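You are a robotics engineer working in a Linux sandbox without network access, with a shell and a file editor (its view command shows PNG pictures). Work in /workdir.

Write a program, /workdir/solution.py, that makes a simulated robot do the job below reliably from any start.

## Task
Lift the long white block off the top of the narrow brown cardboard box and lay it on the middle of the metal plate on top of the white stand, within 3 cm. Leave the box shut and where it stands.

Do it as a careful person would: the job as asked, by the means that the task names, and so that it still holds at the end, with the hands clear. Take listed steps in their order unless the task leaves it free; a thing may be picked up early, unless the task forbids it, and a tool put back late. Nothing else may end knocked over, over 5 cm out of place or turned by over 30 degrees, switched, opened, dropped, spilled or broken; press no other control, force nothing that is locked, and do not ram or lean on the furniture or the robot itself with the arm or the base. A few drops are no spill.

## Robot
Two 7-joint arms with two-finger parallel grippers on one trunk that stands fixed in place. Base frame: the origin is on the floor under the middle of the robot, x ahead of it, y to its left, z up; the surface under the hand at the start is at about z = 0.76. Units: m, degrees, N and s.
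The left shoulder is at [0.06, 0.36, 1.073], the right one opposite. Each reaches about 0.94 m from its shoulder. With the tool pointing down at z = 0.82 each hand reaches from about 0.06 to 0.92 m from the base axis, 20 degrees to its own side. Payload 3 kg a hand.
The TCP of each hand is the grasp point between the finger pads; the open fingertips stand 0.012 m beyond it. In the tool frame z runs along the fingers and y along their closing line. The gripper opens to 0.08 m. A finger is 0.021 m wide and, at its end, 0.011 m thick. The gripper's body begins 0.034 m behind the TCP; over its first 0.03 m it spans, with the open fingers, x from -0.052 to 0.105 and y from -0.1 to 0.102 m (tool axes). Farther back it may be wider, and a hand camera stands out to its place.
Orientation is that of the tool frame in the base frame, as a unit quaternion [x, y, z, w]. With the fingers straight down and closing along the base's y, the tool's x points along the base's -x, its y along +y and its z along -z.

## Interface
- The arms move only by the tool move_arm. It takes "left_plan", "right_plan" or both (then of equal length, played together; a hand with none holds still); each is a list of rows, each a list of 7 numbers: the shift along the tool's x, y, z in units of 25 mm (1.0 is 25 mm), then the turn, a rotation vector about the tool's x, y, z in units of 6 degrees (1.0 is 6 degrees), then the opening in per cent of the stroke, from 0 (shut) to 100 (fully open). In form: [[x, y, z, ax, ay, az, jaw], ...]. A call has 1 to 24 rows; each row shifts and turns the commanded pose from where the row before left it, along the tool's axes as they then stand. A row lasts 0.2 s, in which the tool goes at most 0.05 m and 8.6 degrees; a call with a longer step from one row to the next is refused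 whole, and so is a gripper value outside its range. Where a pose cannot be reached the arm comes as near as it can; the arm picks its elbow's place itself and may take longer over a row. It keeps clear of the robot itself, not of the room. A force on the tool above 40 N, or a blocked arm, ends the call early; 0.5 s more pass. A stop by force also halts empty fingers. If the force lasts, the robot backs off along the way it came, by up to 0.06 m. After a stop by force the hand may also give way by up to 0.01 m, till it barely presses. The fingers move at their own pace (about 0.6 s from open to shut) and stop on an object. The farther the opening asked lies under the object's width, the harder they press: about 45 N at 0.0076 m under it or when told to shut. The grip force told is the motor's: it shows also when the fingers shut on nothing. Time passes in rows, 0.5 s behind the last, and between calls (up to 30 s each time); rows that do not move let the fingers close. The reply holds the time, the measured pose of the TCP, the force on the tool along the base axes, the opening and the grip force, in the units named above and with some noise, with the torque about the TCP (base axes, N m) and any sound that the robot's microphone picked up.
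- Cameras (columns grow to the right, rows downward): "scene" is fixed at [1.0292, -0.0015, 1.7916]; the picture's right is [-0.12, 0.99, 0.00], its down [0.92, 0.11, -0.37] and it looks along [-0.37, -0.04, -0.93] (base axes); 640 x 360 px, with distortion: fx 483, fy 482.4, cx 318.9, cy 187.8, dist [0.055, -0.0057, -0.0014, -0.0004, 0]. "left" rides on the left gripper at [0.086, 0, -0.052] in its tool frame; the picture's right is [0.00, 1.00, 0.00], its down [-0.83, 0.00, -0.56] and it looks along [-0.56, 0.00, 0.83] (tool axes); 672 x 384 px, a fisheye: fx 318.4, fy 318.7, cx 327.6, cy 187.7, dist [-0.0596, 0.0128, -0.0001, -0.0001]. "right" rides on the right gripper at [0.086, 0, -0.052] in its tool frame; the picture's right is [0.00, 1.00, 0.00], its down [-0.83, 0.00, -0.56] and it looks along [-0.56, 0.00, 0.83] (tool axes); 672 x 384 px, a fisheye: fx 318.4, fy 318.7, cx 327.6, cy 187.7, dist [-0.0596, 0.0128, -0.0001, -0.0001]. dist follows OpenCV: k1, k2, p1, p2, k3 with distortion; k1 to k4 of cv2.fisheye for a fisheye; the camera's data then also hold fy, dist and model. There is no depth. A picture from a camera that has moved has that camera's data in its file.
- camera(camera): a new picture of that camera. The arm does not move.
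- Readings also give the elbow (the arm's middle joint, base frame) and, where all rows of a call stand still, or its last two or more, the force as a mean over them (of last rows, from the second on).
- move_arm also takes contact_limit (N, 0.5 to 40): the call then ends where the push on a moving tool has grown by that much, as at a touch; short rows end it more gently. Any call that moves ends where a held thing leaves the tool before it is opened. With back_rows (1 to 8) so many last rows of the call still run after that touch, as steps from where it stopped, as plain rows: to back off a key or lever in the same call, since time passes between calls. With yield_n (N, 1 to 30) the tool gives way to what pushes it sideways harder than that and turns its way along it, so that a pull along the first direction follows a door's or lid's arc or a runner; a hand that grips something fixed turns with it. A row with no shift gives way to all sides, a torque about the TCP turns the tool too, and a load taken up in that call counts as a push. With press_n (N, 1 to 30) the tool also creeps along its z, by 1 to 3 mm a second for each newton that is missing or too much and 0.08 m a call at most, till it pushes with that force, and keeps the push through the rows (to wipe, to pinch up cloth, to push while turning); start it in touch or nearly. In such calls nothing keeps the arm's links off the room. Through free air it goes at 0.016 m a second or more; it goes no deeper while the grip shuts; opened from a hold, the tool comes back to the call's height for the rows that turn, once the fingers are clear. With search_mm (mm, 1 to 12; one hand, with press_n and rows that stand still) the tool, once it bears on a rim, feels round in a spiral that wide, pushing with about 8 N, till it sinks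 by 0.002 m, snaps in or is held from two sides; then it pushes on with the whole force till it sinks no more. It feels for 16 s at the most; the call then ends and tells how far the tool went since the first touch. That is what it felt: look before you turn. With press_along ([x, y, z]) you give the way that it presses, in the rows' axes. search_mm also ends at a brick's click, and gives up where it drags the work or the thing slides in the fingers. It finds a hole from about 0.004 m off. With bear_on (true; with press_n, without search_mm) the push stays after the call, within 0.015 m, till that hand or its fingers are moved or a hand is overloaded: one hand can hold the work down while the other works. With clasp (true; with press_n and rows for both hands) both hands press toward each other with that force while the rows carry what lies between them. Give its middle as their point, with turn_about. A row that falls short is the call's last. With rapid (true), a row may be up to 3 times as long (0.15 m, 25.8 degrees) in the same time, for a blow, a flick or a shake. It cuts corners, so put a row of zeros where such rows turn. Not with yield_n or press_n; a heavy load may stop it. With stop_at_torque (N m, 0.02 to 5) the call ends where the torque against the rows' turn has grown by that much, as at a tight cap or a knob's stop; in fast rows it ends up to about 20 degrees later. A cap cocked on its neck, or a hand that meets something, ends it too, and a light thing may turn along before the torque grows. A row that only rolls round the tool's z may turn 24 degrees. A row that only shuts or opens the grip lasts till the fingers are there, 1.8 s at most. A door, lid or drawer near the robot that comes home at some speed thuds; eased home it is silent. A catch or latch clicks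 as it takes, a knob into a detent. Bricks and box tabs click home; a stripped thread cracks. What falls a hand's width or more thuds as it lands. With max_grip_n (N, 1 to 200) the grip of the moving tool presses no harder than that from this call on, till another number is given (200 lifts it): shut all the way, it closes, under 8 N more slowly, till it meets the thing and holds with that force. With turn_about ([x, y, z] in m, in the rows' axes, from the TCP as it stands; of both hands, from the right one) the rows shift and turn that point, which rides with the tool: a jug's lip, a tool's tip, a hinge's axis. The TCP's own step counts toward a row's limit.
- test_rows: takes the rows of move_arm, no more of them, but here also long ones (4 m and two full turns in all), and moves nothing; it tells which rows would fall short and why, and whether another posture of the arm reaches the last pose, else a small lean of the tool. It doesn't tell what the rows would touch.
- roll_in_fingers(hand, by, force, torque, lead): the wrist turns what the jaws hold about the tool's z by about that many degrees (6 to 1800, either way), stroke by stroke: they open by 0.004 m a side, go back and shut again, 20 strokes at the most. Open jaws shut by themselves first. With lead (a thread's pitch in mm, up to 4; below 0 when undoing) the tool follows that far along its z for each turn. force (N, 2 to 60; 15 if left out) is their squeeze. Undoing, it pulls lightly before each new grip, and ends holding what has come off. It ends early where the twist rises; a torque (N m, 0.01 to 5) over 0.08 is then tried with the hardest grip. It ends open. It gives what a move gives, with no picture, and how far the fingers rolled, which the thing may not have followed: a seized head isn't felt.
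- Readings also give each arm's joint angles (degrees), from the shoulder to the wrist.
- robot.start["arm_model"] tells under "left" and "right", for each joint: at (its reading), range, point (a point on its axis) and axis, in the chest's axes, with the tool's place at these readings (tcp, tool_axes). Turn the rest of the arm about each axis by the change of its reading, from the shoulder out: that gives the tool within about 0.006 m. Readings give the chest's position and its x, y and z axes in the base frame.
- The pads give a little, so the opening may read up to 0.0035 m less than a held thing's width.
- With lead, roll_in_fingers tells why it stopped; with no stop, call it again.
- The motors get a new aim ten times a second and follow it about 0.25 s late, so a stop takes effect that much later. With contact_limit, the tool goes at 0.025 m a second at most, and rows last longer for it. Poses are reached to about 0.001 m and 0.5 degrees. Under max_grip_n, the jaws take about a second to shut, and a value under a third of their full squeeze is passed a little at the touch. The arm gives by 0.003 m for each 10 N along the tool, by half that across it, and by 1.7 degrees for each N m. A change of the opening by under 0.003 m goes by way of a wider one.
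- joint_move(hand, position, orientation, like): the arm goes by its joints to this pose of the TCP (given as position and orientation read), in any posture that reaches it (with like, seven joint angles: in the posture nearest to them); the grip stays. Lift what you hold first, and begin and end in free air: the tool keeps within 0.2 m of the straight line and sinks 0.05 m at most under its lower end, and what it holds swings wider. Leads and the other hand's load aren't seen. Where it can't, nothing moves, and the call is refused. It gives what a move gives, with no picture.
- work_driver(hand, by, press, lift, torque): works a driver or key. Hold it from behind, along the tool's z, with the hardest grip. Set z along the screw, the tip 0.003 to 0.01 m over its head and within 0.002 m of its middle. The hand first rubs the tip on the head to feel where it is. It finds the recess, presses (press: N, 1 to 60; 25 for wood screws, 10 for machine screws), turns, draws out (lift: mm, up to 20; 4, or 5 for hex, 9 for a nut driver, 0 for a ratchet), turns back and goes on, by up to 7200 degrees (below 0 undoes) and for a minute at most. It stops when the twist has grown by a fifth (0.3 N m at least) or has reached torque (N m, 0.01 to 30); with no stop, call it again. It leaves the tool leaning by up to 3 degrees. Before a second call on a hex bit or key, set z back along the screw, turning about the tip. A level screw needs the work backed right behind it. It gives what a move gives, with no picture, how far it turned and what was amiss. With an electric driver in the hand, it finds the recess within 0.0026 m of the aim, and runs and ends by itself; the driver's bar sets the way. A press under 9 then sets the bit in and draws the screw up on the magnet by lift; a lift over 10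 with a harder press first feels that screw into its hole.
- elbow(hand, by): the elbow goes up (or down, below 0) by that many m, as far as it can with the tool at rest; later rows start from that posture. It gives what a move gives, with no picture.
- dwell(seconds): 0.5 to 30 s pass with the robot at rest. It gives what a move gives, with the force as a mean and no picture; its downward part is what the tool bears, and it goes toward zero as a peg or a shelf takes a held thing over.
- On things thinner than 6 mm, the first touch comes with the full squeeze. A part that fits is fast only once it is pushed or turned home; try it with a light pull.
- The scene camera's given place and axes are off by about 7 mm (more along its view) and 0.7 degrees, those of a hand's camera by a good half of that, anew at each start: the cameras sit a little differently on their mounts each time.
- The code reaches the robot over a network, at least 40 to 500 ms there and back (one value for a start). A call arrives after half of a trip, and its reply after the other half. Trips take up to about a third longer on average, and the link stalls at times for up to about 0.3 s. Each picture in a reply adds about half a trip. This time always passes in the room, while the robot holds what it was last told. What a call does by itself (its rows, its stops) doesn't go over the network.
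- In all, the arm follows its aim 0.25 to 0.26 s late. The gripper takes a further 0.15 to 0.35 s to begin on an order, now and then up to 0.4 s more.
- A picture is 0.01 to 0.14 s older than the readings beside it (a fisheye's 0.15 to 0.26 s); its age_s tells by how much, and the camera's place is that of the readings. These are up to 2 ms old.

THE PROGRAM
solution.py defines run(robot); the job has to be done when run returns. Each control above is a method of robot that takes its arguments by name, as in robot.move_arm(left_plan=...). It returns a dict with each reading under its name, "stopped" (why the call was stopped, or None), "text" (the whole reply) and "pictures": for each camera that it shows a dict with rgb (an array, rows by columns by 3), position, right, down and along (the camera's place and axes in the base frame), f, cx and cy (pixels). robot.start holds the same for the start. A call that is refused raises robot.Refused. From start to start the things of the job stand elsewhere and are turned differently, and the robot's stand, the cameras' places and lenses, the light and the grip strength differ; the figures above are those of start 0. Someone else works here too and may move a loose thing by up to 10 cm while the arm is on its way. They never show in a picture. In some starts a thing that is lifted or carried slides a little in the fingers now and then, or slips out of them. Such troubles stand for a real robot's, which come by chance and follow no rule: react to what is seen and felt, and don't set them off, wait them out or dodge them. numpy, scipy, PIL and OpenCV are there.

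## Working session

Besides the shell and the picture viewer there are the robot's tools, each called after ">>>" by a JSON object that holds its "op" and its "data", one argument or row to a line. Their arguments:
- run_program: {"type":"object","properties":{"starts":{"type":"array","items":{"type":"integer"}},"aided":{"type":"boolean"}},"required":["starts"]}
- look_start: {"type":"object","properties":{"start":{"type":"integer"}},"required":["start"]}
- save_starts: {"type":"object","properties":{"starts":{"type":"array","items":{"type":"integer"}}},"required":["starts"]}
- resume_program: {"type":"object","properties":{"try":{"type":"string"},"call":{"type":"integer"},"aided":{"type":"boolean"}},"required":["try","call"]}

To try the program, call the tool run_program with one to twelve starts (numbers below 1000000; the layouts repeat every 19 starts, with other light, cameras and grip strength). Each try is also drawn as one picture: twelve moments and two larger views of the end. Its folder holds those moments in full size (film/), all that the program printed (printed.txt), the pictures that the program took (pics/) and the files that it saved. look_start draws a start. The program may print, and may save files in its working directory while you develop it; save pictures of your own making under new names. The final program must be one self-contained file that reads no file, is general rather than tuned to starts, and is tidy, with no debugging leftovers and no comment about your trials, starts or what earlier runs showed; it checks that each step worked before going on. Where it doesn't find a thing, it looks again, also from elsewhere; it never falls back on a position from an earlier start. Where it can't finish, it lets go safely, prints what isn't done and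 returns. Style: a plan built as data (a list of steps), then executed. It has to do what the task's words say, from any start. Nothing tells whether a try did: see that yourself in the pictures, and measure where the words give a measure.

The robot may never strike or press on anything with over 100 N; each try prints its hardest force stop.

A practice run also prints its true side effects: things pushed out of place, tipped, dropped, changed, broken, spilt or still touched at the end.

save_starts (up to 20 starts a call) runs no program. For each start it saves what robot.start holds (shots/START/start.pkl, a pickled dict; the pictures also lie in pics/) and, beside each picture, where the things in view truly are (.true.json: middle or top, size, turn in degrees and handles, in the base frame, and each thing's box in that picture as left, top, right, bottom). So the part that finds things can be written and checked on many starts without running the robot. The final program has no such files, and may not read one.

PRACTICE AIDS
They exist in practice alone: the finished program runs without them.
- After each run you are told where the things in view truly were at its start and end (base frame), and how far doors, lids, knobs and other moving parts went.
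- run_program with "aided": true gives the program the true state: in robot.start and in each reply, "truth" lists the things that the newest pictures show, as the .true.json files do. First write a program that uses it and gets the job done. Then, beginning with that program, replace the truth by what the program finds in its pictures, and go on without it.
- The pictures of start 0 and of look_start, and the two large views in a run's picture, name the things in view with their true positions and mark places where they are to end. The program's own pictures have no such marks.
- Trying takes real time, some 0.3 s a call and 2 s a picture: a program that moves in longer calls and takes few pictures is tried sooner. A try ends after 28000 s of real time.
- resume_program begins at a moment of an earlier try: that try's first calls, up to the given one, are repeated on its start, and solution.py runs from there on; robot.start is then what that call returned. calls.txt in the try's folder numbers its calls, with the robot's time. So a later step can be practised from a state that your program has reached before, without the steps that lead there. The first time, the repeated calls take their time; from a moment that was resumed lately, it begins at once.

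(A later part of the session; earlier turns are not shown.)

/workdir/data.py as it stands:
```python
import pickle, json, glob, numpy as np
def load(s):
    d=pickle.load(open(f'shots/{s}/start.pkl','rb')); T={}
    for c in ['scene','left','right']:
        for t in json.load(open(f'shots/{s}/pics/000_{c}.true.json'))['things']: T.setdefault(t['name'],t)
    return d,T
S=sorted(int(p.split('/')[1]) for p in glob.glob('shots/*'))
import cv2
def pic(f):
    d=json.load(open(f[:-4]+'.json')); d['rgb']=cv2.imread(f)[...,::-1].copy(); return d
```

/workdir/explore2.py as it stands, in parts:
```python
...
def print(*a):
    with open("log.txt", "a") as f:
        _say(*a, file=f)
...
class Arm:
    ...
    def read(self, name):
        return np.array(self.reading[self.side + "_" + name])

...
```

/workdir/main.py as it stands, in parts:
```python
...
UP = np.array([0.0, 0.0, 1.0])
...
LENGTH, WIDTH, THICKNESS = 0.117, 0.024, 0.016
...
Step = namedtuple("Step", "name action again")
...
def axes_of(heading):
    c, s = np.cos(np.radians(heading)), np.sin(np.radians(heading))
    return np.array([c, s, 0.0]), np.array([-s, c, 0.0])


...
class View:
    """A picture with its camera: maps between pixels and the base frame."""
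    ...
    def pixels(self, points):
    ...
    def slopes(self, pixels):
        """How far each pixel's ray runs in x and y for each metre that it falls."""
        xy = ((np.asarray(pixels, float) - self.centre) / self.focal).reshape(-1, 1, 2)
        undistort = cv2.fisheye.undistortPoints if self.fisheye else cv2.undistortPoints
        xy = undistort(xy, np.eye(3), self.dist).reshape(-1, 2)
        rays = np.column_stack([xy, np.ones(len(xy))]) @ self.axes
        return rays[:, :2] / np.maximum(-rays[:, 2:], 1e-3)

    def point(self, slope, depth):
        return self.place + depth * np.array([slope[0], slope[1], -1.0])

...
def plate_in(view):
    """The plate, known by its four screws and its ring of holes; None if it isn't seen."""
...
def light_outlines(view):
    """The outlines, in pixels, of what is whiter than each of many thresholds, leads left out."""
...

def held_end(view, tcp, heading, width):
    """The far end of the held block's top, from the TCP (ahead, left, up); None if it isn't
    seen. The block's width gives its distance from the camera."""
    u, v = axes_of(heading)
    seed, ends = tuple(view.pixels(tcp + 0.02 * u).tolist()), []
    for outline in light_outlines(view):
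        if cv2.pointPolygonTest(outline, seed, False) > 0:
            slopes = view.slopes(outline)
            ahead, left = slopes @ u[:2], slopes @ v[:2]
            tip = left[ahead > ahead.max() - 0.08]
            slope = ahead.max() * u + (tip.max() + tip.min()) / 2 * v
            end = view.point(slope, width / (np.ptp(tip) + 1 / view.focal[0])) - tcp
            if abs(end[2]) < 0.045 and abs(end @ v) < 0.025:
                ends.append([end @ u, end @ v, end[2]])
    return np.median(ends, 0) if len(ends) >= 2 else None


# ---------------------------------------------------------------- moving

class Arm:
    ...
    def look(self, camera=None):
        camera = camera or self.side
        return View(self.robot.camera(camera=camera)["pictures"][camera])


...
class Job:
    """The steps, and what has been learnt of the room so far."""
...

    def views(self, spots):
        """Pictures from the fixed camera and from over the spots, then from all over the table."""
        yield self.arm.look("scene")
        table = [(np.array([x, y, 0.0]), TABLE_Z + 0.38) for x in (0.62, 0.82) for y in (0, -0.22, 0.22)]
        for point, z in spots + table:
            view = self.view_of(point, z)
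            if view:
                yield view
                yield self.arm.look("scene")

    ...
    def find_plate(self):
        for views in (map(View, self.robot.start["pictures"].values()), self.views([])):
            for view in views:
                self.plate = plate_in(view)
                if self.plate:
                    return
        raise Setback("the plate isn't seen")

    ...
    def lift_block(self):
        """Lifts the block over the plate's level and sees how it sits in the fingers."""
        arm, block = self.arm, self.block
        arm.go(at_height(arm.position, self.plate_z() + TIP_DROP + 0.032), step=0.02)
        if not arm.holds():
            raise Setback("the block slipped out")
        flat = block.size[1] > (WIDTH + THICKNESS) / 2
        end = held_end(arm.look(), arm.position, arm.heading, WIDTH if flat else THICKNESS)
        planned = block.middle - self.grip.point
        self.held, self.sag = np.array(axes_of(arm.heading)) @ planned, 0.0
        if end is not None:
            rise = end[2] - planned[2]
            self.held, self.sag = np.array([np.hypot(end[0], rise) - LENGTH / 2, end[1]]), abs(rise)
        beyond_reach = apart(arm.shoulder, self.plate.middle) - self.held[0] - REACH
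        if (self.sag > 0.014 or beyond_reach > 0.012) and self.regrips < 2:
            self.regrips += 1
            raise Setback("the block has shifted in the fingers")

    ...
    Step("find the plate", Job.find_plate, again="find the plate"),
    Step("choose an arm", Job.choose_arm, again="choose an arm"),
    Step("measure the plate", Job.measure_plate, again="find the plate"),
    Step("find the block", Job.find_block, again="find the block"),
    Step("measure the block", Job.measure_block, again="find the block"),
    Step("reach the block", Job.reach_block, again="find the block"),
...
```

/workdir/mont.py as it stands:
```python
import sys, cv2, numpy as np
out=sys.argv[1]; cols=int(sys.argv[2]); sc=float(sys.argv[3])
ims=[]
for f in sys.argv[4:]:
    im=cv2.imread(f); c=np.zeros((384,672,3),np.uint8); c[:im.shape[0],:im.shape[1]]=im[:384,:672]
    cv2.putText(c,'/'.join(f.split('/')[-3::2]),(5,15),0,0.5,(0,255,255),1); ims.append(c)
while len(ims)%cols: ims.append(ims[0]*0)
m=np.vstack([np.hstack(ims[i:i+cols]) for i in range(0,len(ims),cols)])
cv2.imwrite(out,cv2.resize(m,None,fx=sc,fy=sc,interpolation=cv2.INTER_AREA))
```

```bash
cd /workdir && for s in 3 10 11; do echo "=== $s"; cat runs/010_start$s/log.txt | cut -c1-220; done
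```

```text
=== 3
find the plate
  -> Seen(middle=array([ 0.9291, -0.1498,  0.9155]), heading=-0.8285540358322002, size=(0.18, 0.18), score=7.65986110849829)
choose an arm
   mv 2.5 l [0.4213, 0.4603, 1.2015] 0.08 0.1  [([0.711, 0.048, 0.883], 0.891)]
   mv 7.9 r [0.5655, -0.2444, 1.1509] 0.08 0.1  [([0.711, 0.048, 0.883], 0.891)]
   mv 8.9 r [0.5604, -0.24, 1.1509] 0.08 0.0  [([0.711, 0.048, 0.883], 0.891)]
measure the plate
   mv 11.6 r [0.8658, -0.1657, 1.0537] 0.08 0.1  [([0.711, 0.048, 0.883], 0.891)]
   camera {'camera': 'right'} [([0.711, 0.048, 0.883], 0.891)]
  -> Seen(middle=array([ 0.9497, -0.1364,  0.93  ]), heading=-0.058122516645923515, size=(0.18, 0.18), score=9.718488212137045)
find the block
   camera {'camera': 'scene'} [([0.711, 0.048, 0.883], 0.891)]
  -> Seen(middle=array([0.6966, 0.0399, 0.9067]), heading=177.06774139404297, size=(0.117, 0.02425167243991546), score=13) 
measure the block
   mv 14.6 r [0.655, 0.0128, 1.0214] 0.08 0.0  [([0.711, 0.048, 0.883], 0.891)]
   camera {'camera': 'right'} [([0.711, 0.048, 0.883], 0.891)]
  -> Seen(middle=array([0.7136, 0.0521, 0.8978]), heading=177.7124252319336, size=(0.117, 0.02436550185056445), score=13) 
reach the block
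   mv 17.0 r [0.685, 0.0522, 0.9529] 0.0539 0.0  [([0.711, 0.048, 0.883], 0.891)]
   camera {'camera': 'right'} [([0.711, 0.048, 0.883], 0.891)]
   mv 18.2 r [0.695, 0.053, 0.9483] 0.0539 0.1  [([0.711, 0.048, 0.883], 0.891)]
   mv 22.1 r [0.6954, 0.0535, 0.891] 0.0539 0.0 stopped in row 16 (right hand): the force on the tool changed by as much as [([0.711, 0.048, 0.883], 0.891)]
   mv 22.9 r [0.6955, 0.0512, 0.8921] 0.0539 0.0  [([0.711, 0.048, 0.883], 0.891)]
  -> Seen(middle=array([0.7152, 0.0508, 0.8965]), heading=177.6918182373047, size=(0.117, 0.024142436162917367), score=11) 
grip the block
   mv 26.1 r [0.6956, 0.0516, 0.8922] 0.0225 7.5  [([0.711, 0.051, 0.883], 0.891)]
lift the block
   mv 27.5 r [0.6955, 0.0503, 0.9729] 0.0225 7.2  [([0.711, 0.049, 0.964], 0.972)]
   camera {'camera': 'right'} [([0.711, 0.049, 0.964], 0.972)]
  -> held [0.0182 0.001 ] sag 0.0028 zerr 0.00574283816593435
carry the block
   mv 31.0 r [0.9334, -0.1402, 0.9726] 0.0224 6.8  [([0.949, -0.136, 0.963], 0.972)]
lay the block on the plate
   mv 33.6 r [0.9338, -0.1403, 0.9452] 0.0225 7.1 stopped in row 10 (right hand): the force on the tool changed by as much as [([0.949, -0.137, 0.936], 0.944)]
   mv 34.9 r [0.933, -0.1402, 0.9447] 0.0547 0.1  [([0.949, -0.137, 0.936], 0.944)]
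   mv 36.1 r [0.9336, -0.1399, 0.9839] 0.0547 0.0  [([0.949, -0.137, 0.936], 0.944)]
check where it lies
   mv 37.6 r [0.9329, -0.1396, 1.0058] 0.0799 0.0  [([0.949, -0.137, 0.936], 0.944)]
   mv 39.0 r [0.8918, -0.2771, 1.0549] 0.0799 0.1  [([0.949, -0.137, 0.936], 0.944)]
   camera {'camera': 'right'} [([0.949, -0.137, 0.936], 0.944)]
  -> Seen(middle=array([ 0.9528, -0.1325,  0.946 ]), heading=15.0, size=(0.117, 0.024), score=0.8350096940994263) 
withdraw
   mv 43.2 r [0.6192, -0.2395, 1.1484] 0.0799 0.1  [([0.949, -0.137, 0.936], 0.944)]
=== 10
find the plate
  -> Seen(middle=array([ 0.8919, -0.19  ,  0.923 ]), heading=-0.6320954397609035, size=(0.18, 0.18), score=8.649889256698357)
choose an arm
   mv 3.5 l [0.4209, 0.458, 1.2003] 0.0802 0.0  [([0.671, -0.014, 0.883], 0.891)]
   mv 9.1 r [0.5526, -0.2426, 1.1546] 0.0801 0.0  [([0.671, -0.014, 0.883], 0.891)]
   mv 10.2 r [0.5608, -0.2396, 1.15] 0.0801 0.0  [([0.671, -0.014, 0.883], 0.891)]
measure the plate
   mv 13.6 r [0.8287, -0.202, 1.0644] 0.0801 0.1  [([0.671, -0.014, 0.883], 0.891)]
   camera {'camera': 'right'} [([0.671, -0.014, 0.883], 0.891)]
  -> Seen(middle=array([ 0.896 , -0.1898,  0.9356]), heading=0.006681046457554731, size=(0.18, 0.18), score=9.551929879700985)
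find the block
   camera {'camera': 'scene'} [([0.671, -0.014, 0.883], 0.891)]
  -> Seen(middle=array([ 0.6696, -0.0123,  0.8917]), heading=177.2205810546875, size=(0.117, 0.024897790409353953), score=15) 
measure the block
   mv 18.1 r [0.6254, -0.0391, 1.0248] 0.0801 0.0  [([0.671, -0.014, 0.883], 0.891)]
   camera {'camera': 'right'} [([0.671, -0.014, 0.883], 0.891)]
  -> Seen(middle=array([ 0.6717, -0.0136,  0.9017]), heading=177.5186004638672, size=(0.117, 0.02455912990358074), score=13) 
reach the block
   mv 21.2 r [0.6442, -0.0124, 0.9557] 0.0538 0.0  [([0.671, -0.014, 0.883], 0.891)]
   camera {'camera': 'right'} [([0.671, -0.014, 0.883], 0.891)]
   mv 23.9 r [0.6707, -0.0137, 0.9518] 0.0538 0.2  [([0.671, -0.014, 0.883], 0.891)]
   mv 28.2 r [0.6699, -0.0143, 0.8905] 0.0538 0.0 stopped in row 17 (right hand): the force on the tool changed by as much as [([0.671, -0.014, 0.883], 0.891)]
   mv 29.1 r [0.6719, -0.0141, 0.8915] 0.0538 0.1  [([0.671, -0.014, 0.883], 0.891)]
  -> Seen(middle=array([ 0.6717, -0.0137,  0.8984]), heading=177.50992584228516, size=(0.117, 0.024521071917570036), score=14) 
grip the block
   mv 32.7 r [0.6718, -0.014, 0.8925] 0.0225 7.5  [([0.671, -0.014, 0.883], 0.891)]
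lift the block
   mv 34.9 r [0.6709, -0.0123, 0.9758] 0.0089 0.1 stopped in row 5 (right hand): the held thing left the tool; the commanded  [([0.677, -0.017, 0.883], 0.891)]
  !! Setback('stopped in row 5 (right hand): the held thing left the tool; the commanded pose is now the measured one')
  -> held None sag 0.0000 zerr 0.008204397882937586
find the block
   dwell {'seconds': 0.5} [([0.677, -0.017, 0.883], 0.891)]
   mv 37.7 r [0.6709, -0.0122, 0.9754] 0.0541 0.1  [([0.677, -0.017, 0.883], 0.891)]
   camera {'camera': 'scene'} [([0.677, -0.017, 0.883], 0.891)]
   mv 39.6 r [0.6714, -0.0128, 1.0063] 0.0541 0.0  [([0.677, -0.017, 0.883], 0.891)]
   mv 41.4 r [0.6283, -0.0353, 1.0884] 0.0541 0.0  [([0.677, -0.017, 0.883], 0.891)]
   camera {'camera': 'right'} [([0.677, -0.017, 0.883], 0.891)]
  -> Seen(middle=array([ 0.6775, -0.0166,  0.9029]), heading=177.56656646728516, size=(0.117, 0.024564828384137573), score=13) 
measure the block
   mv 43.3 r [0.633, -0.0404, 1.0171] 0.0541 0.0  [([0.677, -0.017, 0.883], 0.891)]
   camera {'camera': 'right'} [([0.677, -0.017, 0.883], 0.891)]
  -> Seen(middle=array([ 0.6773, -0.017 ,  0.9011]), heading=177.56578826904297, size=(0.117, 0.024433504416597914), score=14) 
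reach the block
   mv 46.4 r [0.6483, -0.0169, 0.957] 0.0541 0.1  [([0.677, -0.017, 0.883], 0.891)]
   camera {'camera': 'right'} [([0.677, -0.017, 0.883], 0.891)]
   mv 48.2 r [0.6765, -0.0174, 0.9506] 0.0541 0.0  [([0.677, -0.017, 0.883], 0.891)]
   mv 52.5 r [0.6779, -0.017, 0.8906] 0.0541 0.2 stopped in row 17 (right hand): the force on the tool changed by as much as [([0.677, -0.017, 0.883], 0.891)]
   mv 53.5 r [0.6767, -0.0171, 0.8916] 0.0541 0.1  [([0.677, -0.017, 0.883], 0.891)]
  -> Seen(middle=array([ 0.6772, -0.0169,  0.8997]), heading=177.6046905517578, size=(0.117, 0.02413314473493096), score=12) 
grip the block
   mv 57.2 r [0.6768, -0.0167, 0.8919] 0.0227 6.9  [([0.677, -0.017, 0.883], 0.891)]
lift the block
   mv 59.0 r [0.6764, -0.017, 0.9756] 0.0227 6.7  [([0.676, -0.017, 0.967], 0.975)]
   camera {'camera': 'right'} [([0.676, -0.017, 0.967], 0.975)]
  -> held [0.0002 0.0006] sag 0.0031 zerr 0.008204397882937586
carry the block
   mv 62.9 r [0.8949, -0.193, 0.9748] 0.0227 6.4  [([0.895, -0.193, 0.966], 0.974)]
lay the block on the plate
   mv 65.7 r [0.8965, -0.1903, 0.9449] 0.0227 6.2 stopped in row 10 (right hand): the force on the tool changed by as much as [([0.897, -0.19, 0.936], 0.944)]
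   mv 67.0 r [0.8957, -0.1906, 0.944] 0.055 0.0  [([0.897, -0.19, 0.936], 0.944)]
   mv 68.4 r [0.8967, -0.1903, 0.9842] 0.055 0.1  [([0.897, -0.19, 0.936], 0.944)]
check where it lies
   mv 70.2 r [0.8967, -0.1893, 1.0082] 0.0798 0.0  [([0.897, -0.19, 0.936], 0.944)]
   mv 71.8 r [0.8324, -0.3292, 1.056] 0.0798 0.1  [([0.897, -0.19, 0.936], 0.944)]
   camera {'camera': 'right'} [([0.897, -0.19, 0.936], 0.944)]
  -> Seen(middle=array([ 0.898 , -0.1894,  0.9516]), heading=12.0, size=(0.117, 0.024), score=0.84390789270401) 
withdraw
   mv 75.8 r [0.6208, -0.2403, 1.1494] 0.0798 0.0  [([0.897, -0.19, 0.936], 0.944)]
=== 11
find the plate
  -> Seen(middle=array([0.9032, 0.0028, 0.9202]), heading=-0.2962430666919656, size=(0.18, 0.18), score=9.270532622228531)
choose an arm
   mv 2.8 r [0.4183, -0.4595, 1.2024] 0.08 0.1  [([0.634, 0.188, 0.883], 0.891)]
   mv 8.2 l [0.5537, 0.2466, 1.1494] 0.0801 0.0  [([0.634, 0.188, 0.883], 0.891)]
   mv 9.3 l [0.5607, 0.2401, 1.149] 0.0801 0.1  [([0.634, 0.188, 0.883], 0.891)]
measure the plate
   mv 12.2 l [0.8438, 0.0279, 1.0617] 0.0801 0.0  [([0.634, 0.188, 0.883], 0.891)]
   camera {'camera': 'left'} [([0.634, 0.188, 0.883], 0.891)]
  -> Seen(middle=array([0.8971, 0.0155, 0.9173]), heading=0.2737527367843661, size=(0.18, 0.18), score=9.262648651855777)
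find the block
   camera {'camera': 'scene'} [([0.634, 0.188, 0.883], 0.891)]
   mv 15.1 l [0.5757, 0.0289, 1.1404] 0.0801 0.1  [([0.634, 0.188, 0.883], 0.891)]
   camera {'camera': 'left'} [([0.634, 0.188, 0.883], 0.891)]
   camera {'camera': 'scene'} [([0.634, 0.188, 0.883], 0.891)]
  -> Seen(middle=array([0.638 , 0.1812, 0.8822]), heading=177.4971694946289, size=(0.117, 0.022343969629347385), score=5) 
measure the block
   mv 17.9 l [0.5911, 0.1937, 1.0058] 0.0801 0.0  [([0.634, 0.188, 0.883], 0.891)]
   camera {'camera': 'left'} [([0.634, 0.188, 0.883], 0.891)]
  -> Seen(middle=array([0.6354, 0.1944, 0.8833]), heading=177.8848114013672, size=(0.117, 0.02430081017142872), score=14) 
reach the block
   mv 20.1 l [0.607, 0.1963, 0.9392] 0.0539 0.0  [([0.634, 0.188, 0.883], 0.891)]
   camera {'camera': 'left'} [([0.634, 0.188, 0.883], 0.891)]
   mv 21.5 l [0.6259, 0.1935, 0.9331] 0.0539 0.0  [([0.634, 0.188, 0.883], 0.891)]
   mv 24.7 l [0.6272, 0.1928, 0.8908] 0.0539 0.2 stopped in row 13 (left hand): the force on the tool changed by as much as  [([0.634, 0.188, 0.883], 0.891)]
   mv 25.7 l [0.6272, 0.1944, 0.8915] 0.0539 0.1  [([0.634, 0.188, 0.883], 0.891)]
  -> Seen(middle=array([0.6333, 0.1929, 0.8819]), heading=177.83877563476562, size=(0.117, 0.024198344459288455), score=13) 
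grip the block
   mv 29.6 l [0.6262, 0.1941, 0.8915] 0.0231 6.4  [([0.634, 0.194, 0.883], 0.891)]
lift the block
   mv 31.3 l [0.6259, 0.1944, 0.9731] 0.0229 6.5  [([0.634, 0.194, 0.965], 0.973)]
   camera {'camera': 'left'} [([0.634, 0.194, 0.965], 0.973)]
  !! Setback('the block has shifted in the fingers')
  -> held [0.0191 0.005 ] sag 0.0313 zerr -0.00832510929297825
find the block
   dwell {'seconds': 0.5} [([0.634, 0.194, 0.965], 0.973)]
   mv 33.7 l [0.627, 0.1943, 0.973] 0.0229 6.5  [([0.635, 0.194, 0.964], 0.973)]
   mv 39.0 l [0.6292, 0.1949, 0.8912] 0.0229 6.6 stopped in row 23 (left hand): the force on the tool changed by as much as  [([0.637, 0.195, 0.883], 0.891)]
   mv 40.2 l [0.6292, 0.1947, 0.8912] 0.054 0.2  [([0.637, 0.194, 0.883], 0.891)]
   mv 41.6 l [0.6303, 0.1949, 0.9306] 0.054 0.1  [([0.637, 0.194, 0.883], 0.891)]
   camera {'camera': 'scene'} [([0.637, 0.194, 0.883], 0.891)]
   mv 44.0 l [0.6295, 0.1933, 1.0054] 0.054 0.1  [([0.637, 0.194, 0.883], 0.891)]
   mv 45.4 l [0.5831, 0.2096, 1.0858] 0.054 0.0  [([0.637, 0.194, 0.883], 0.891)]
   camera {'camera': 'left'} [([0.637, 0.194, 0.883], 0.891)]
  -> Seen(middle=array([0.6382, 0.1999, 0.8844]), heading=177.6710433959961, size=(0.117, 0.024161396748980872), score=14) 
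measure the block
   mv 47.0 l [0.5899, 0.214, 1.016] 0.054 0.0  [([0.637, 0.194, 0.883], 0.891)]
   camera {'camera': 'left'} [([0.637, 0.194, 0.883], 0.891)]
  -> Seen(middle=array([0.6377, 0.1998, 0.8836]), heading=177.63372039794922, size=(0.117, 0.024323542011592668), score=12) 
reach the block
   mv 49.8 l [0.6087, 0.2013, 0.9394] 0.054 0.1  [([0.637, 0.194, 0.883], 0.891)]
   camera {'camera': 'left'} [([0.637, 0.194, 0.883], 0.891)]
   mv 51.1 l [0.6301, 0.2004, 0.9328] 0.054 0.1  [([0.637, 0.194, 0.883], 0.891)]
   mv 54.4 l [0.629, 0.2001, 0.8909] 0.054 0.1 stopped in row 13 (left hand): the force on the tool changed by as much as  [([0.637, 0.194, 0.883], 0.891)]
   mv 55.4 l [0.6303, 0.2005, 0.8921] 0.054 0.0  [([0.637, 0.194, 0.883], 0.891)]
  -> Seen(middle=array([0.637 , 0.2   , 0.8813]), heading=177.6865997314453, size=(0.117, 0.02428360991698756), score=13) 
grip the block
   mv 59.0 l [0.6304, 0.2009, 0.8923] 0.0229 6.4  [([0.638, 0.201, 0.883], 0.891)]
lift the block
   mv 60.9 l [0.6307, 0.2004, 0.9733] 0.0229 6.1  [([0.638, 0.2, 0.965], 0.973)]
   camera {'camera': 'left'} [([0.638, 0.2, 0.964], 0.973)]
  !! Setback('the block has shifted in the fingers')
  -> held [0.0184 0.0043] sag 0.0329 zerr -0.00832510929297825
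find the block
   dwell {'seconds': 0.5} [([0.638, 0.2, 0.964], 0.972)]
   mv 63.2 l [0.6307, 0.2007, 0.973] 0.0229 6.8  [([0.638, 0.2, 0.964], 0.972)]
   mv 68.5 l [0.6305, 0.2005, 0.8919] 0.0229 6.1 stopped in row 23 (left hand): the force on the tool changed by as much as  [([0.638, 0.2, 0.883], 0.891)]
   mv 69.8 l [0.6306, 0.2004, 0.8919] 0.054 0.0  [([0.638, 0.2, 0.883], 0.891)]
   mv 71.1 l [0.63, 0.2007, 0.9316] 0.054 0.1  [([0.638, 0.2, 0.883], 0.891)]
   camera {'camera': 'scene'} [([0.638, 0.2, 0.883], 0.891)]
   mv 73.4 l [0.6323, 0.2009, 1.0039] 0.054 0.2  [([0.638, 0.2, 0.883], 0.891)]
   mv 74.9 l [0.5815, 0.2128, 1.0878] 0.054 0.1  [([0.638, 0.2, 0.883], 0.891)]
   camera {'camera': 'left'} [([0.638, 0.2, 0.883], 0.891)]
  -> Seen(middle=array([0.6388, 0.2059, 0.885 ]), heading=177.7412338256836, size=(0.117, 0.024326697739816175), score=14) 
measure the block
   mv 76.5 l [0.5913, 0.222, 1.0158] 0.054 0.1  [([0.638, 0.2, 0.883], 0.891)]
   camera {'camera': 'left'} [([0.638, 0.2, 0.883], 0.891)]
  -> Seen(middle=array([0.639 , 0.2064, 0.8827]), heading=177.71100616455078, size=(0.117, 0.02411851667357325), score=14) 
reach the block
   mv 79.3 l [0.6098, 0.206, 0.9375] 0.054 0.1  [([0.638, 0.2, 0.883], 0.891)]
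   camera {'camera': 'left'} [([0.638, 0.2, 0.883], 0.891)]
   mv 80.6 l [0.6303, 0.2061, 0.9328] 0.054 0.1  [([0.638, 0.2, 0.883], 0.891)]
   mv 83.8 l [0.6306, 0.2051, 0.8909] 0.054 0.3 stopped in row 12 (left hand): the force on the tool changed by as much as  [([0.638, 0.2, 0.883], 0.891)]
   mv 84.7 l [0.6305, 0.2054, 0.8924] 0.0542 0.0  [([0.638, 0.2, 0.883], 0.891)]
  -> Seen(middle=array([0.6375, 0.2054, 0.8815]), heading=177.71275329589844, size=(0.117, 0.024168703111722128), score=12) 
grip the block
   mv 88.3 l [0.6305, 0.2054, 0.8926] 0.0233 5.1  [([0.638, 0.205, 0.883], 0.891)]
lift the block
   mv 90.1 l [0.6285, 0.2056, 0.9728] 0.0233 4.2  [([0.636, 0.205, 0.963], 0.971)]
   camera {'camera': 'left'} [([0.636, 0.205, 0.964], 0.972)]
  -> held [0.019  0.0015] sag 0.0334 zerr -0.00832510929297825
carry the block
   mv 91.5 l [0.6288, 0.2054, 1.0073] 0.0233 5.1  [([0.636, 0.205, 0.998], 1.006)]
   mv 95.5 l [0.8806, 0.0214, 1.0064] 0.0233 4.9  [([0.887, 0.019, 0.997], 1.005)]
lay the block on the plate
   mv 99.9 l [0.88, 0.0224, 0.9452] 0.0233 5.0 stopped in row 19 (left hand): the force on the tool changed by as much as  [([0.887, 0.019, 0.936], 0.944)]
   mv 101.9 l [0.88, 0.0223, 0.9452] 0.0542 0.0  [([0.887, 0.02, 0.936], 0.944)]
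   mv 103.2 l [0.8805, 0.0203, 0.9843] 0.0542 0.1  [([0.887, 0.02, 0.936], 0.944)]
check where it lies
   mv 104.8 l [0.8797, 0.0199, 1.0046] 0.08 0.1  [([0.887, 0.02, 0.936], 0.944)]
   mv 106.3 l [0.863, 0.1627, 1.0578] 0.08 0.0  [([0.887, 0.02, 0.936], 0.944)]
   camera {'camera': 'left'} [([0.887, 0.02, 0.936], 0.944)]
  -> Seen(middle=array([0.889 , 0.0251, 0.9333]), heading=-21.0, size=(0.117, 0.024), score=0.8625169992446899) 
withdraw
   mv 110.5 l [0.6181, 0.2432, 1.148] 0.08 0.0  [([0.887, 0.02, 0.936], 0.944)]
```

View /workdir/runs/010_start10/film.png

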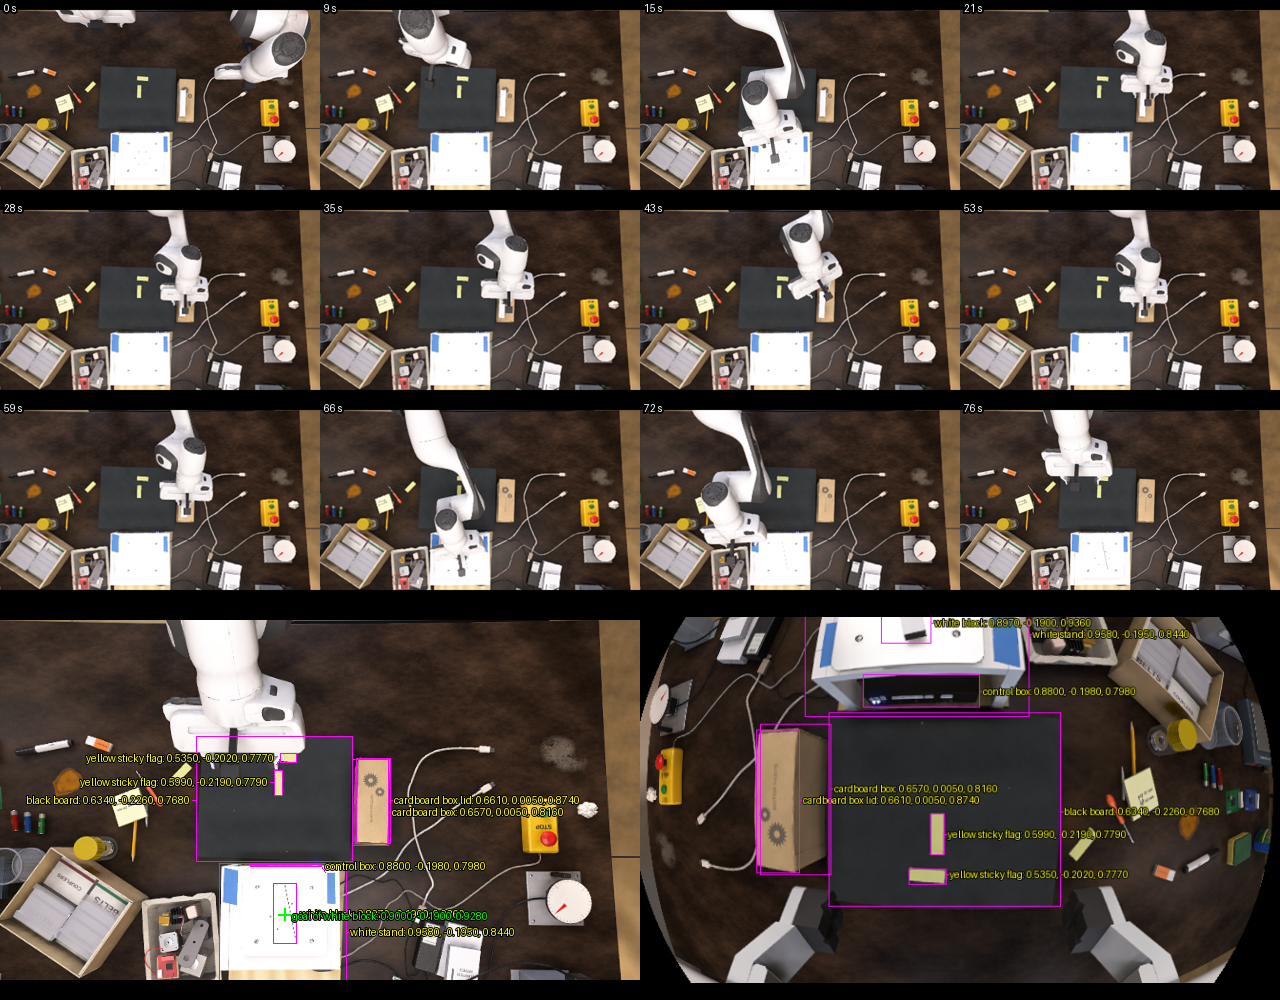

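```bash
cd /workdir && ls runs/010_start11/pics runs/010_start3/pics runs/010_start4/pics | grep png; cat runs/010_start4/log.txt | grep -A3 lift
```

```text
000_left.png
000_right.png
000_scene.png
007_left.png
008_scene.png
011_left.png
012_scene.png
015_left.png
018_left.png
027_left.png
034_scene.png
038_left.png
042_left.png
045_left.png
054_left.png
061_scene.png
065_left.png
069_left.png
072_left.png
081_left.png
092_left.png
000_left.png
000_right.png
000_scene.png
007_right.png
008_scene.png
011_right.png
014_right.png
023_right.png
033_right.png
000_left.png
000_right.png
000_scene.png
007_right.png
008_scene.png
011_right.png
015_right.png
024_right.png
034_right.png
lift the block
   mv 32.0 r [0.6254, -0.0159, 0.9758] 0.0229 6.6  [([0.628, -0.016, 0.967], 0.975)]
   camera {'camera': 'right'} [([0.628, -0.016, 0.967], 0.975)]
  -> held [-0.0006  0.0002] sag 0.0022 zerr 0.006362504127613744
```

```bash
cd /workdir && python3 mont.py m.png 2 1 runs/010_start11/pics/018_left.png runs/010_start11/pics/027_left.png runs/010_start3/pics/023_right.png runs/010_start11/pics/008_scene.png
```

```text
(no output)
```

View /workdir/m.png

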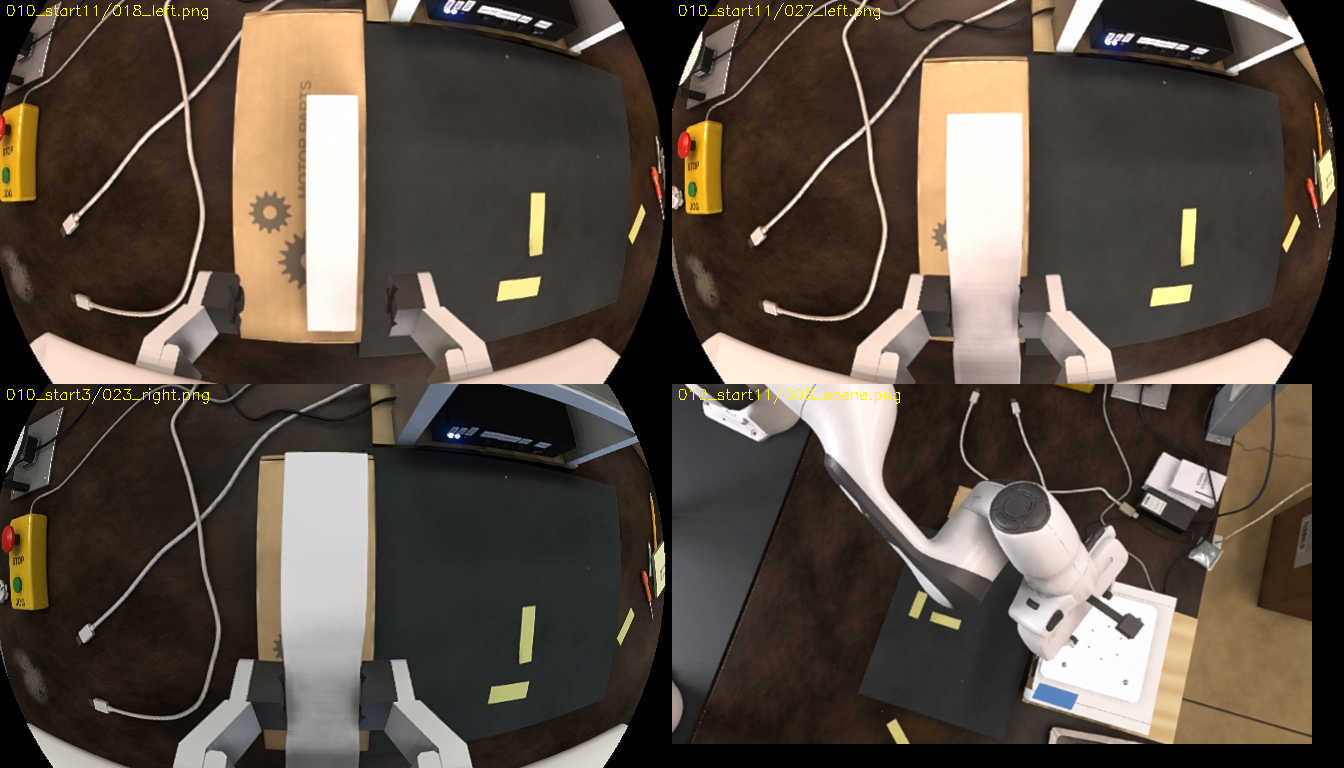

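```bash
cd /workdir && cat > t7.py <<'EOF'
import main as X, sys
from data import *
def pose(v):
    # tool axes from the camera axes
    M=np.array([[0,1,0],[-0.83,0,-0.56],[-0.56,0,0.83]]); M/=np.linalg.norm(M,axis=1)[:,None]
    R=v.axes.T@M
    return v.place-R@[0.086,0,-0.052], np.degrees(np.arctan2(R[1,0],R[0,0]))
if __name__=="__main__":
  for f in sys.argv[1:]:
    view=X.View(pic(f)); tcp,h=pose(view); u,v=X.axes_of(h); print(f,tcp.round(4),round(h,1))
    root=tcp+0.022*u; depth=view.place[2]-root[2]; a0=(root-view.place)@u/depth
    seed=tuple(view.pixels(root).tolist())
    for o in X.light_outlines(view):
        if cv2.pointPolygonTest(o,seed,False)>0:
            s=view.slopes(o); a,l=s@u[:2],s@v[:2]
            r=l[abs(a-a0)<0.015]; t=l[abs(a-a.max()+0.05)<0.015]
            print('  root %.4f tip %.4f amax %.3f'%(np.ptp(r)*depth,np.ptp(t)*depth,a.max()))
EOF
python3 t7.py runs/010_start11/pics/027_left.png runs/010_start3/pics/023_right.png
```

```text
runs/010_start11/pics/027_left.png [0.6257 0.194  0.973 ] -1.9
  root 0.0694 tip 0.0325 amax 0.423
  root 0.0325 tip 0.0325 amax 0.423
  root 0.0321 tip 0.0324 amax 0.422
  root 0.0320 tip 0.0322 amax 0.421
  root 0.0320 tip 0.0319 amax 0.417
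  root 0.0320 tip 0.0320 amax 0.405
  root 0.0317 tip 0.0320 amax 0.405
  root 0.0317 tip 0.0318 amax 0.404
  root 0.0308 tip 0.0315 amax 0.404
  root 0.0225 tip 0.0314 amax 0.403
  root 0.0220 tip 0.0309 amax 0.402
  root 0.0220 tip 0.0227 amax 0.269
  root 0.0216 tip 0.0226 amax 0.226
  root 0.0214 tip 0.0223 amax 0.223
  root 0.0214 tip 0.0220 amax 0.222
  root 0.0214 tip 0.0220 amax 0.222
  root 0.0214 tip 0.0220 amax 0.221
  root 0.0211 tip 0.0217 amax 0.220
  root 0.0208 tip 0.0214 amax 0.219
  root 0.0208 tip 0.0214 amax 0.219
runs/010_start3/pics/023_right.png [0.6964 0.0507 0.9739] -2.4
  root 0.0340 tip 0.0344 amax 0.379
  root 0.0340 tip 0.0341 amax 0.379
  root 0.0339 tip 0.0340 amax 0.379
  root 0.0333 tip 0.0338 amax 0.378
  root 0.0248 tip 0.0335 amax 0.375
  root 0.0243 tip 0.0334 amax 0.375
  root 0.0240 tip 0.0273 amax 0.375
  root 0.0237 tip 0.0255 amax 0.375
  root 0.0237 tip 0.0252 amax 0.375
  root 0.0237 tip 0.0249 amax 0.375
  root 0.0237 tip 0.0249 amax 0.375
  root 0.0234 tip 0.0247 amax 0.374
  root 0.0234 tip 0.0246 amax 0.374
  root 0.0231 tip 0.0246 amax 0.373
  root 0.0228 tip 0.0243 amax 0.371
```

```bash
cd /workdir && python3 - <<'EOF'
s=open('main.py').read()
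a=s.index('def held_end('); b=s.index('# ---------------------------------------------------------------- moving')
s=s[:a]+'''def held_end(view, root, heading, width):
    """The far end of the held block's top, from the point root on it just ahead of the
    fingers (ahead, left, up); None if it isn't seen. Its width gives its distance."""
    u, v = axes_of(heading)
    depth, pixel = view.place[2] - root[2], 1 / view.focal[0]
    seed, ends = tuple(view.pixels(root).tolist()), []
    for outline in light_outlines(view):
        if cv2.pointPolygonTest(outline, seed, False) > 0:
            slopes = view.slopes(outline)
            ahead, left = slopes @ u[:2], slopes @ v[:2]
            near = left[np.abs(ahead - (root - view.place) @ u / depth) < 0.02]
            far = left[np.abs(ahead - ahead.max() + 0.05) < 0.02]
            if len(near) and len(far) and abs((np.ptp(near) + pixel) * depth / width - 1) < 0.2:
                slope = ahead.max() * u + (far.max() + far.min()) / 2 * v
                end = view.point(slope, width / (np.ptp(far) + pixel)) - root
                ends.append([end @ u, end @ v, end[2]])
    return np.median(ends, 0) if len(ends) >= 3 else None


'''+s[b:]
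old=s[s.index("        end = held_end(arm.look()"):s.index("        beyond_reach =")]
s=s.replace(old,'''        planned = block.middle - self.grip.point
        root = arm.position + 0.022 * axes_of(arm.heading)[0] + planned[2] * UP
        end = held_end(arm.look(), root, arm.heading, WIDTH if flat else THICKNESS)
        self.held, self.sag = np.array(axes_of(arm.heading)) @ planned, 0.0
        if end is not None:
            self.held = np.array([np.hypot(0.022 + end[0], end[2]) - LENGTH / 2, end[1]])
            self.sag = abs(end[2])
''')
s=s.replace('''        for views in (map(View, self.robot.start["pictures"].values()), self.views([])):
            for view in views:
                self.plate = plate_in(view)
                if self.plate:
                    return
        raise''','''        for view in self.views([]):
            self.plate = plate_in(view)
            if self.plate:
                return
        raise''')
s=s.replace('''        """Pictures from the fixed camera and from over the spots, then from all over the table."""
        yield self.arm.look("scene")
''','''        """Pictures from the fixed camera and from over the spots, then from all over the table."""
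        if not self.ready:
            yield from map(View, self.robot.start["pictures"].values())
        yield self.arm.look("scene")
''')
s=s.replace('''    Step("choose an arm", Job.choose_arm, again="choose an arm"),
    Step("measure the plate", Job.measure_plate, again="find the plate"),
    Step("find the block", Job.find_block, again="find the block"),
''','''    Step("spot the block", Job.find_block, again="spot the block"),
    Step("choose an arm", Job.choose_arm, again="choose an arm"),
    Step("measure the plate", Job.measure_plate, again="find the plate"),
    Step("find the block", Job.find_block, again="find the block"),
''')
open('main.py','w').write(s)
EOF
grep -n "def find_block" -A18 main.py
```

```text
546:    def find_block(self):
547-        self.empty_hand()
548-        near, spots = None, []
549-        if self.block:
550-            near = self.arm.position if self.grip else self.block.middle
551-            spots = [(near, self.safe_z() + 0.08)] + self.beside_plate()
552-        for view in self.views(spots):
553-            block = self.block_in(view, near)
554-            if block:
555-                self.block = block
556-                if self.first_seen is None:
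557-                    self.first_seen = block.middle
558-                return
559-        self.mistaken = []
560-        raise Setback("the block isn't seen")
561-
562-    def measure_block(self):
563-        """Looks at the block from high over it; the box is measured if it may be in the way."""
564-        if self.on_plate():
```

```bash
cd /workdir && python3 - <<'EOF'
s=open('main.py').read()
s=s.replace('''    Step("spot the block", Job.find_block, again="spot the block"),
''','')
s=s.replace('''    def views(self, spots):
        """Pictures from the fixed camera and from over the spots, then from all over the table."""
        if not self.ready:
''','''    def views(self, spots, first_time):
        """Pictures from the fixed camera and from over the spots, then from all over the table."""
        if first_time:
''')
s=s.replace("for view in self.views([]):","for view in self.views([], first_time=self.plate is None):")
s=s.replace("for view in self.views(spots):","for view in self.views(spots, first_time=self.block is None):")
s=s.replace('''            self.plate = plate_in(view)
            if self.plate:
                return
        raise''','''            plate = plate_in(view)
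            if plate:
                self.plate = plate
                return
        raise''')
s=s.replace('''            if block:
                self.block = block
                miss = apart''','''            if block:
                self.block, self.plate = block, plate_in(view) or self.plate
                miss = apart''')
open('main.py','w').write(s)
EOF
cat main.py devtail.py > solution.py
cat > t8.py <<'EOF'
import main as X, sys
from data import *
from t7 import pose
for f,z in [('runs/010_start11/pics/027_left.png',-0.0096),('runs/010_start3/pics/023_right.png',0.0043),('runs/010_start4/pics/024_right.png',0.005)]:
    view=X.View(pic(f)); tcp,h=pose(view)
    print(X.held_end(view,tcp+0.022*X.axes_of(h)[0]+z*X.UP,h,0.024))
for f in ['runs/010_start11/pics/092_left.png','runs/010_start3/pics/033_right.png','runs/010_start4/pics/034_right.png']:
    print(X.plate_in(X.View(pic(f))))
EOF
python3 t8.py
```

```text
[0.0436935  0.00470706 0.00329632]
[0.05441507 0.00060109 0.00011587]
[ 0.0364785  -0.00089603  0.00047415]
Seen(middle=array([0.89695767, 0.01275856, 0.9127253 ]), heading=np.float64(-1.3109641957042637), size=(0.18, 0.18), score=np.float64(6.064200050920664))
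Seen(middle=array([ 0.94908504, -0.13615965,  0.93150141]), heading=np.float64(-0.5729540802017024), size=(0.18, 0.18), score=np.float64(5.588725785354957))
Seen(middle=array([ 0.89221255, -0.18892917,  0.93322005]), heading=np.float64(-0.500208291210134), size=(0.18, 0.18), score=np.float64(6.5382287714308465))
```

```bash
cd /workdir && sed -i 's/self.block, self.plate = block, plate_in(view) or self.plate/self.block = block/' main.py && cat main.py devtail.py > solution.py
```

```text
(no output)
```

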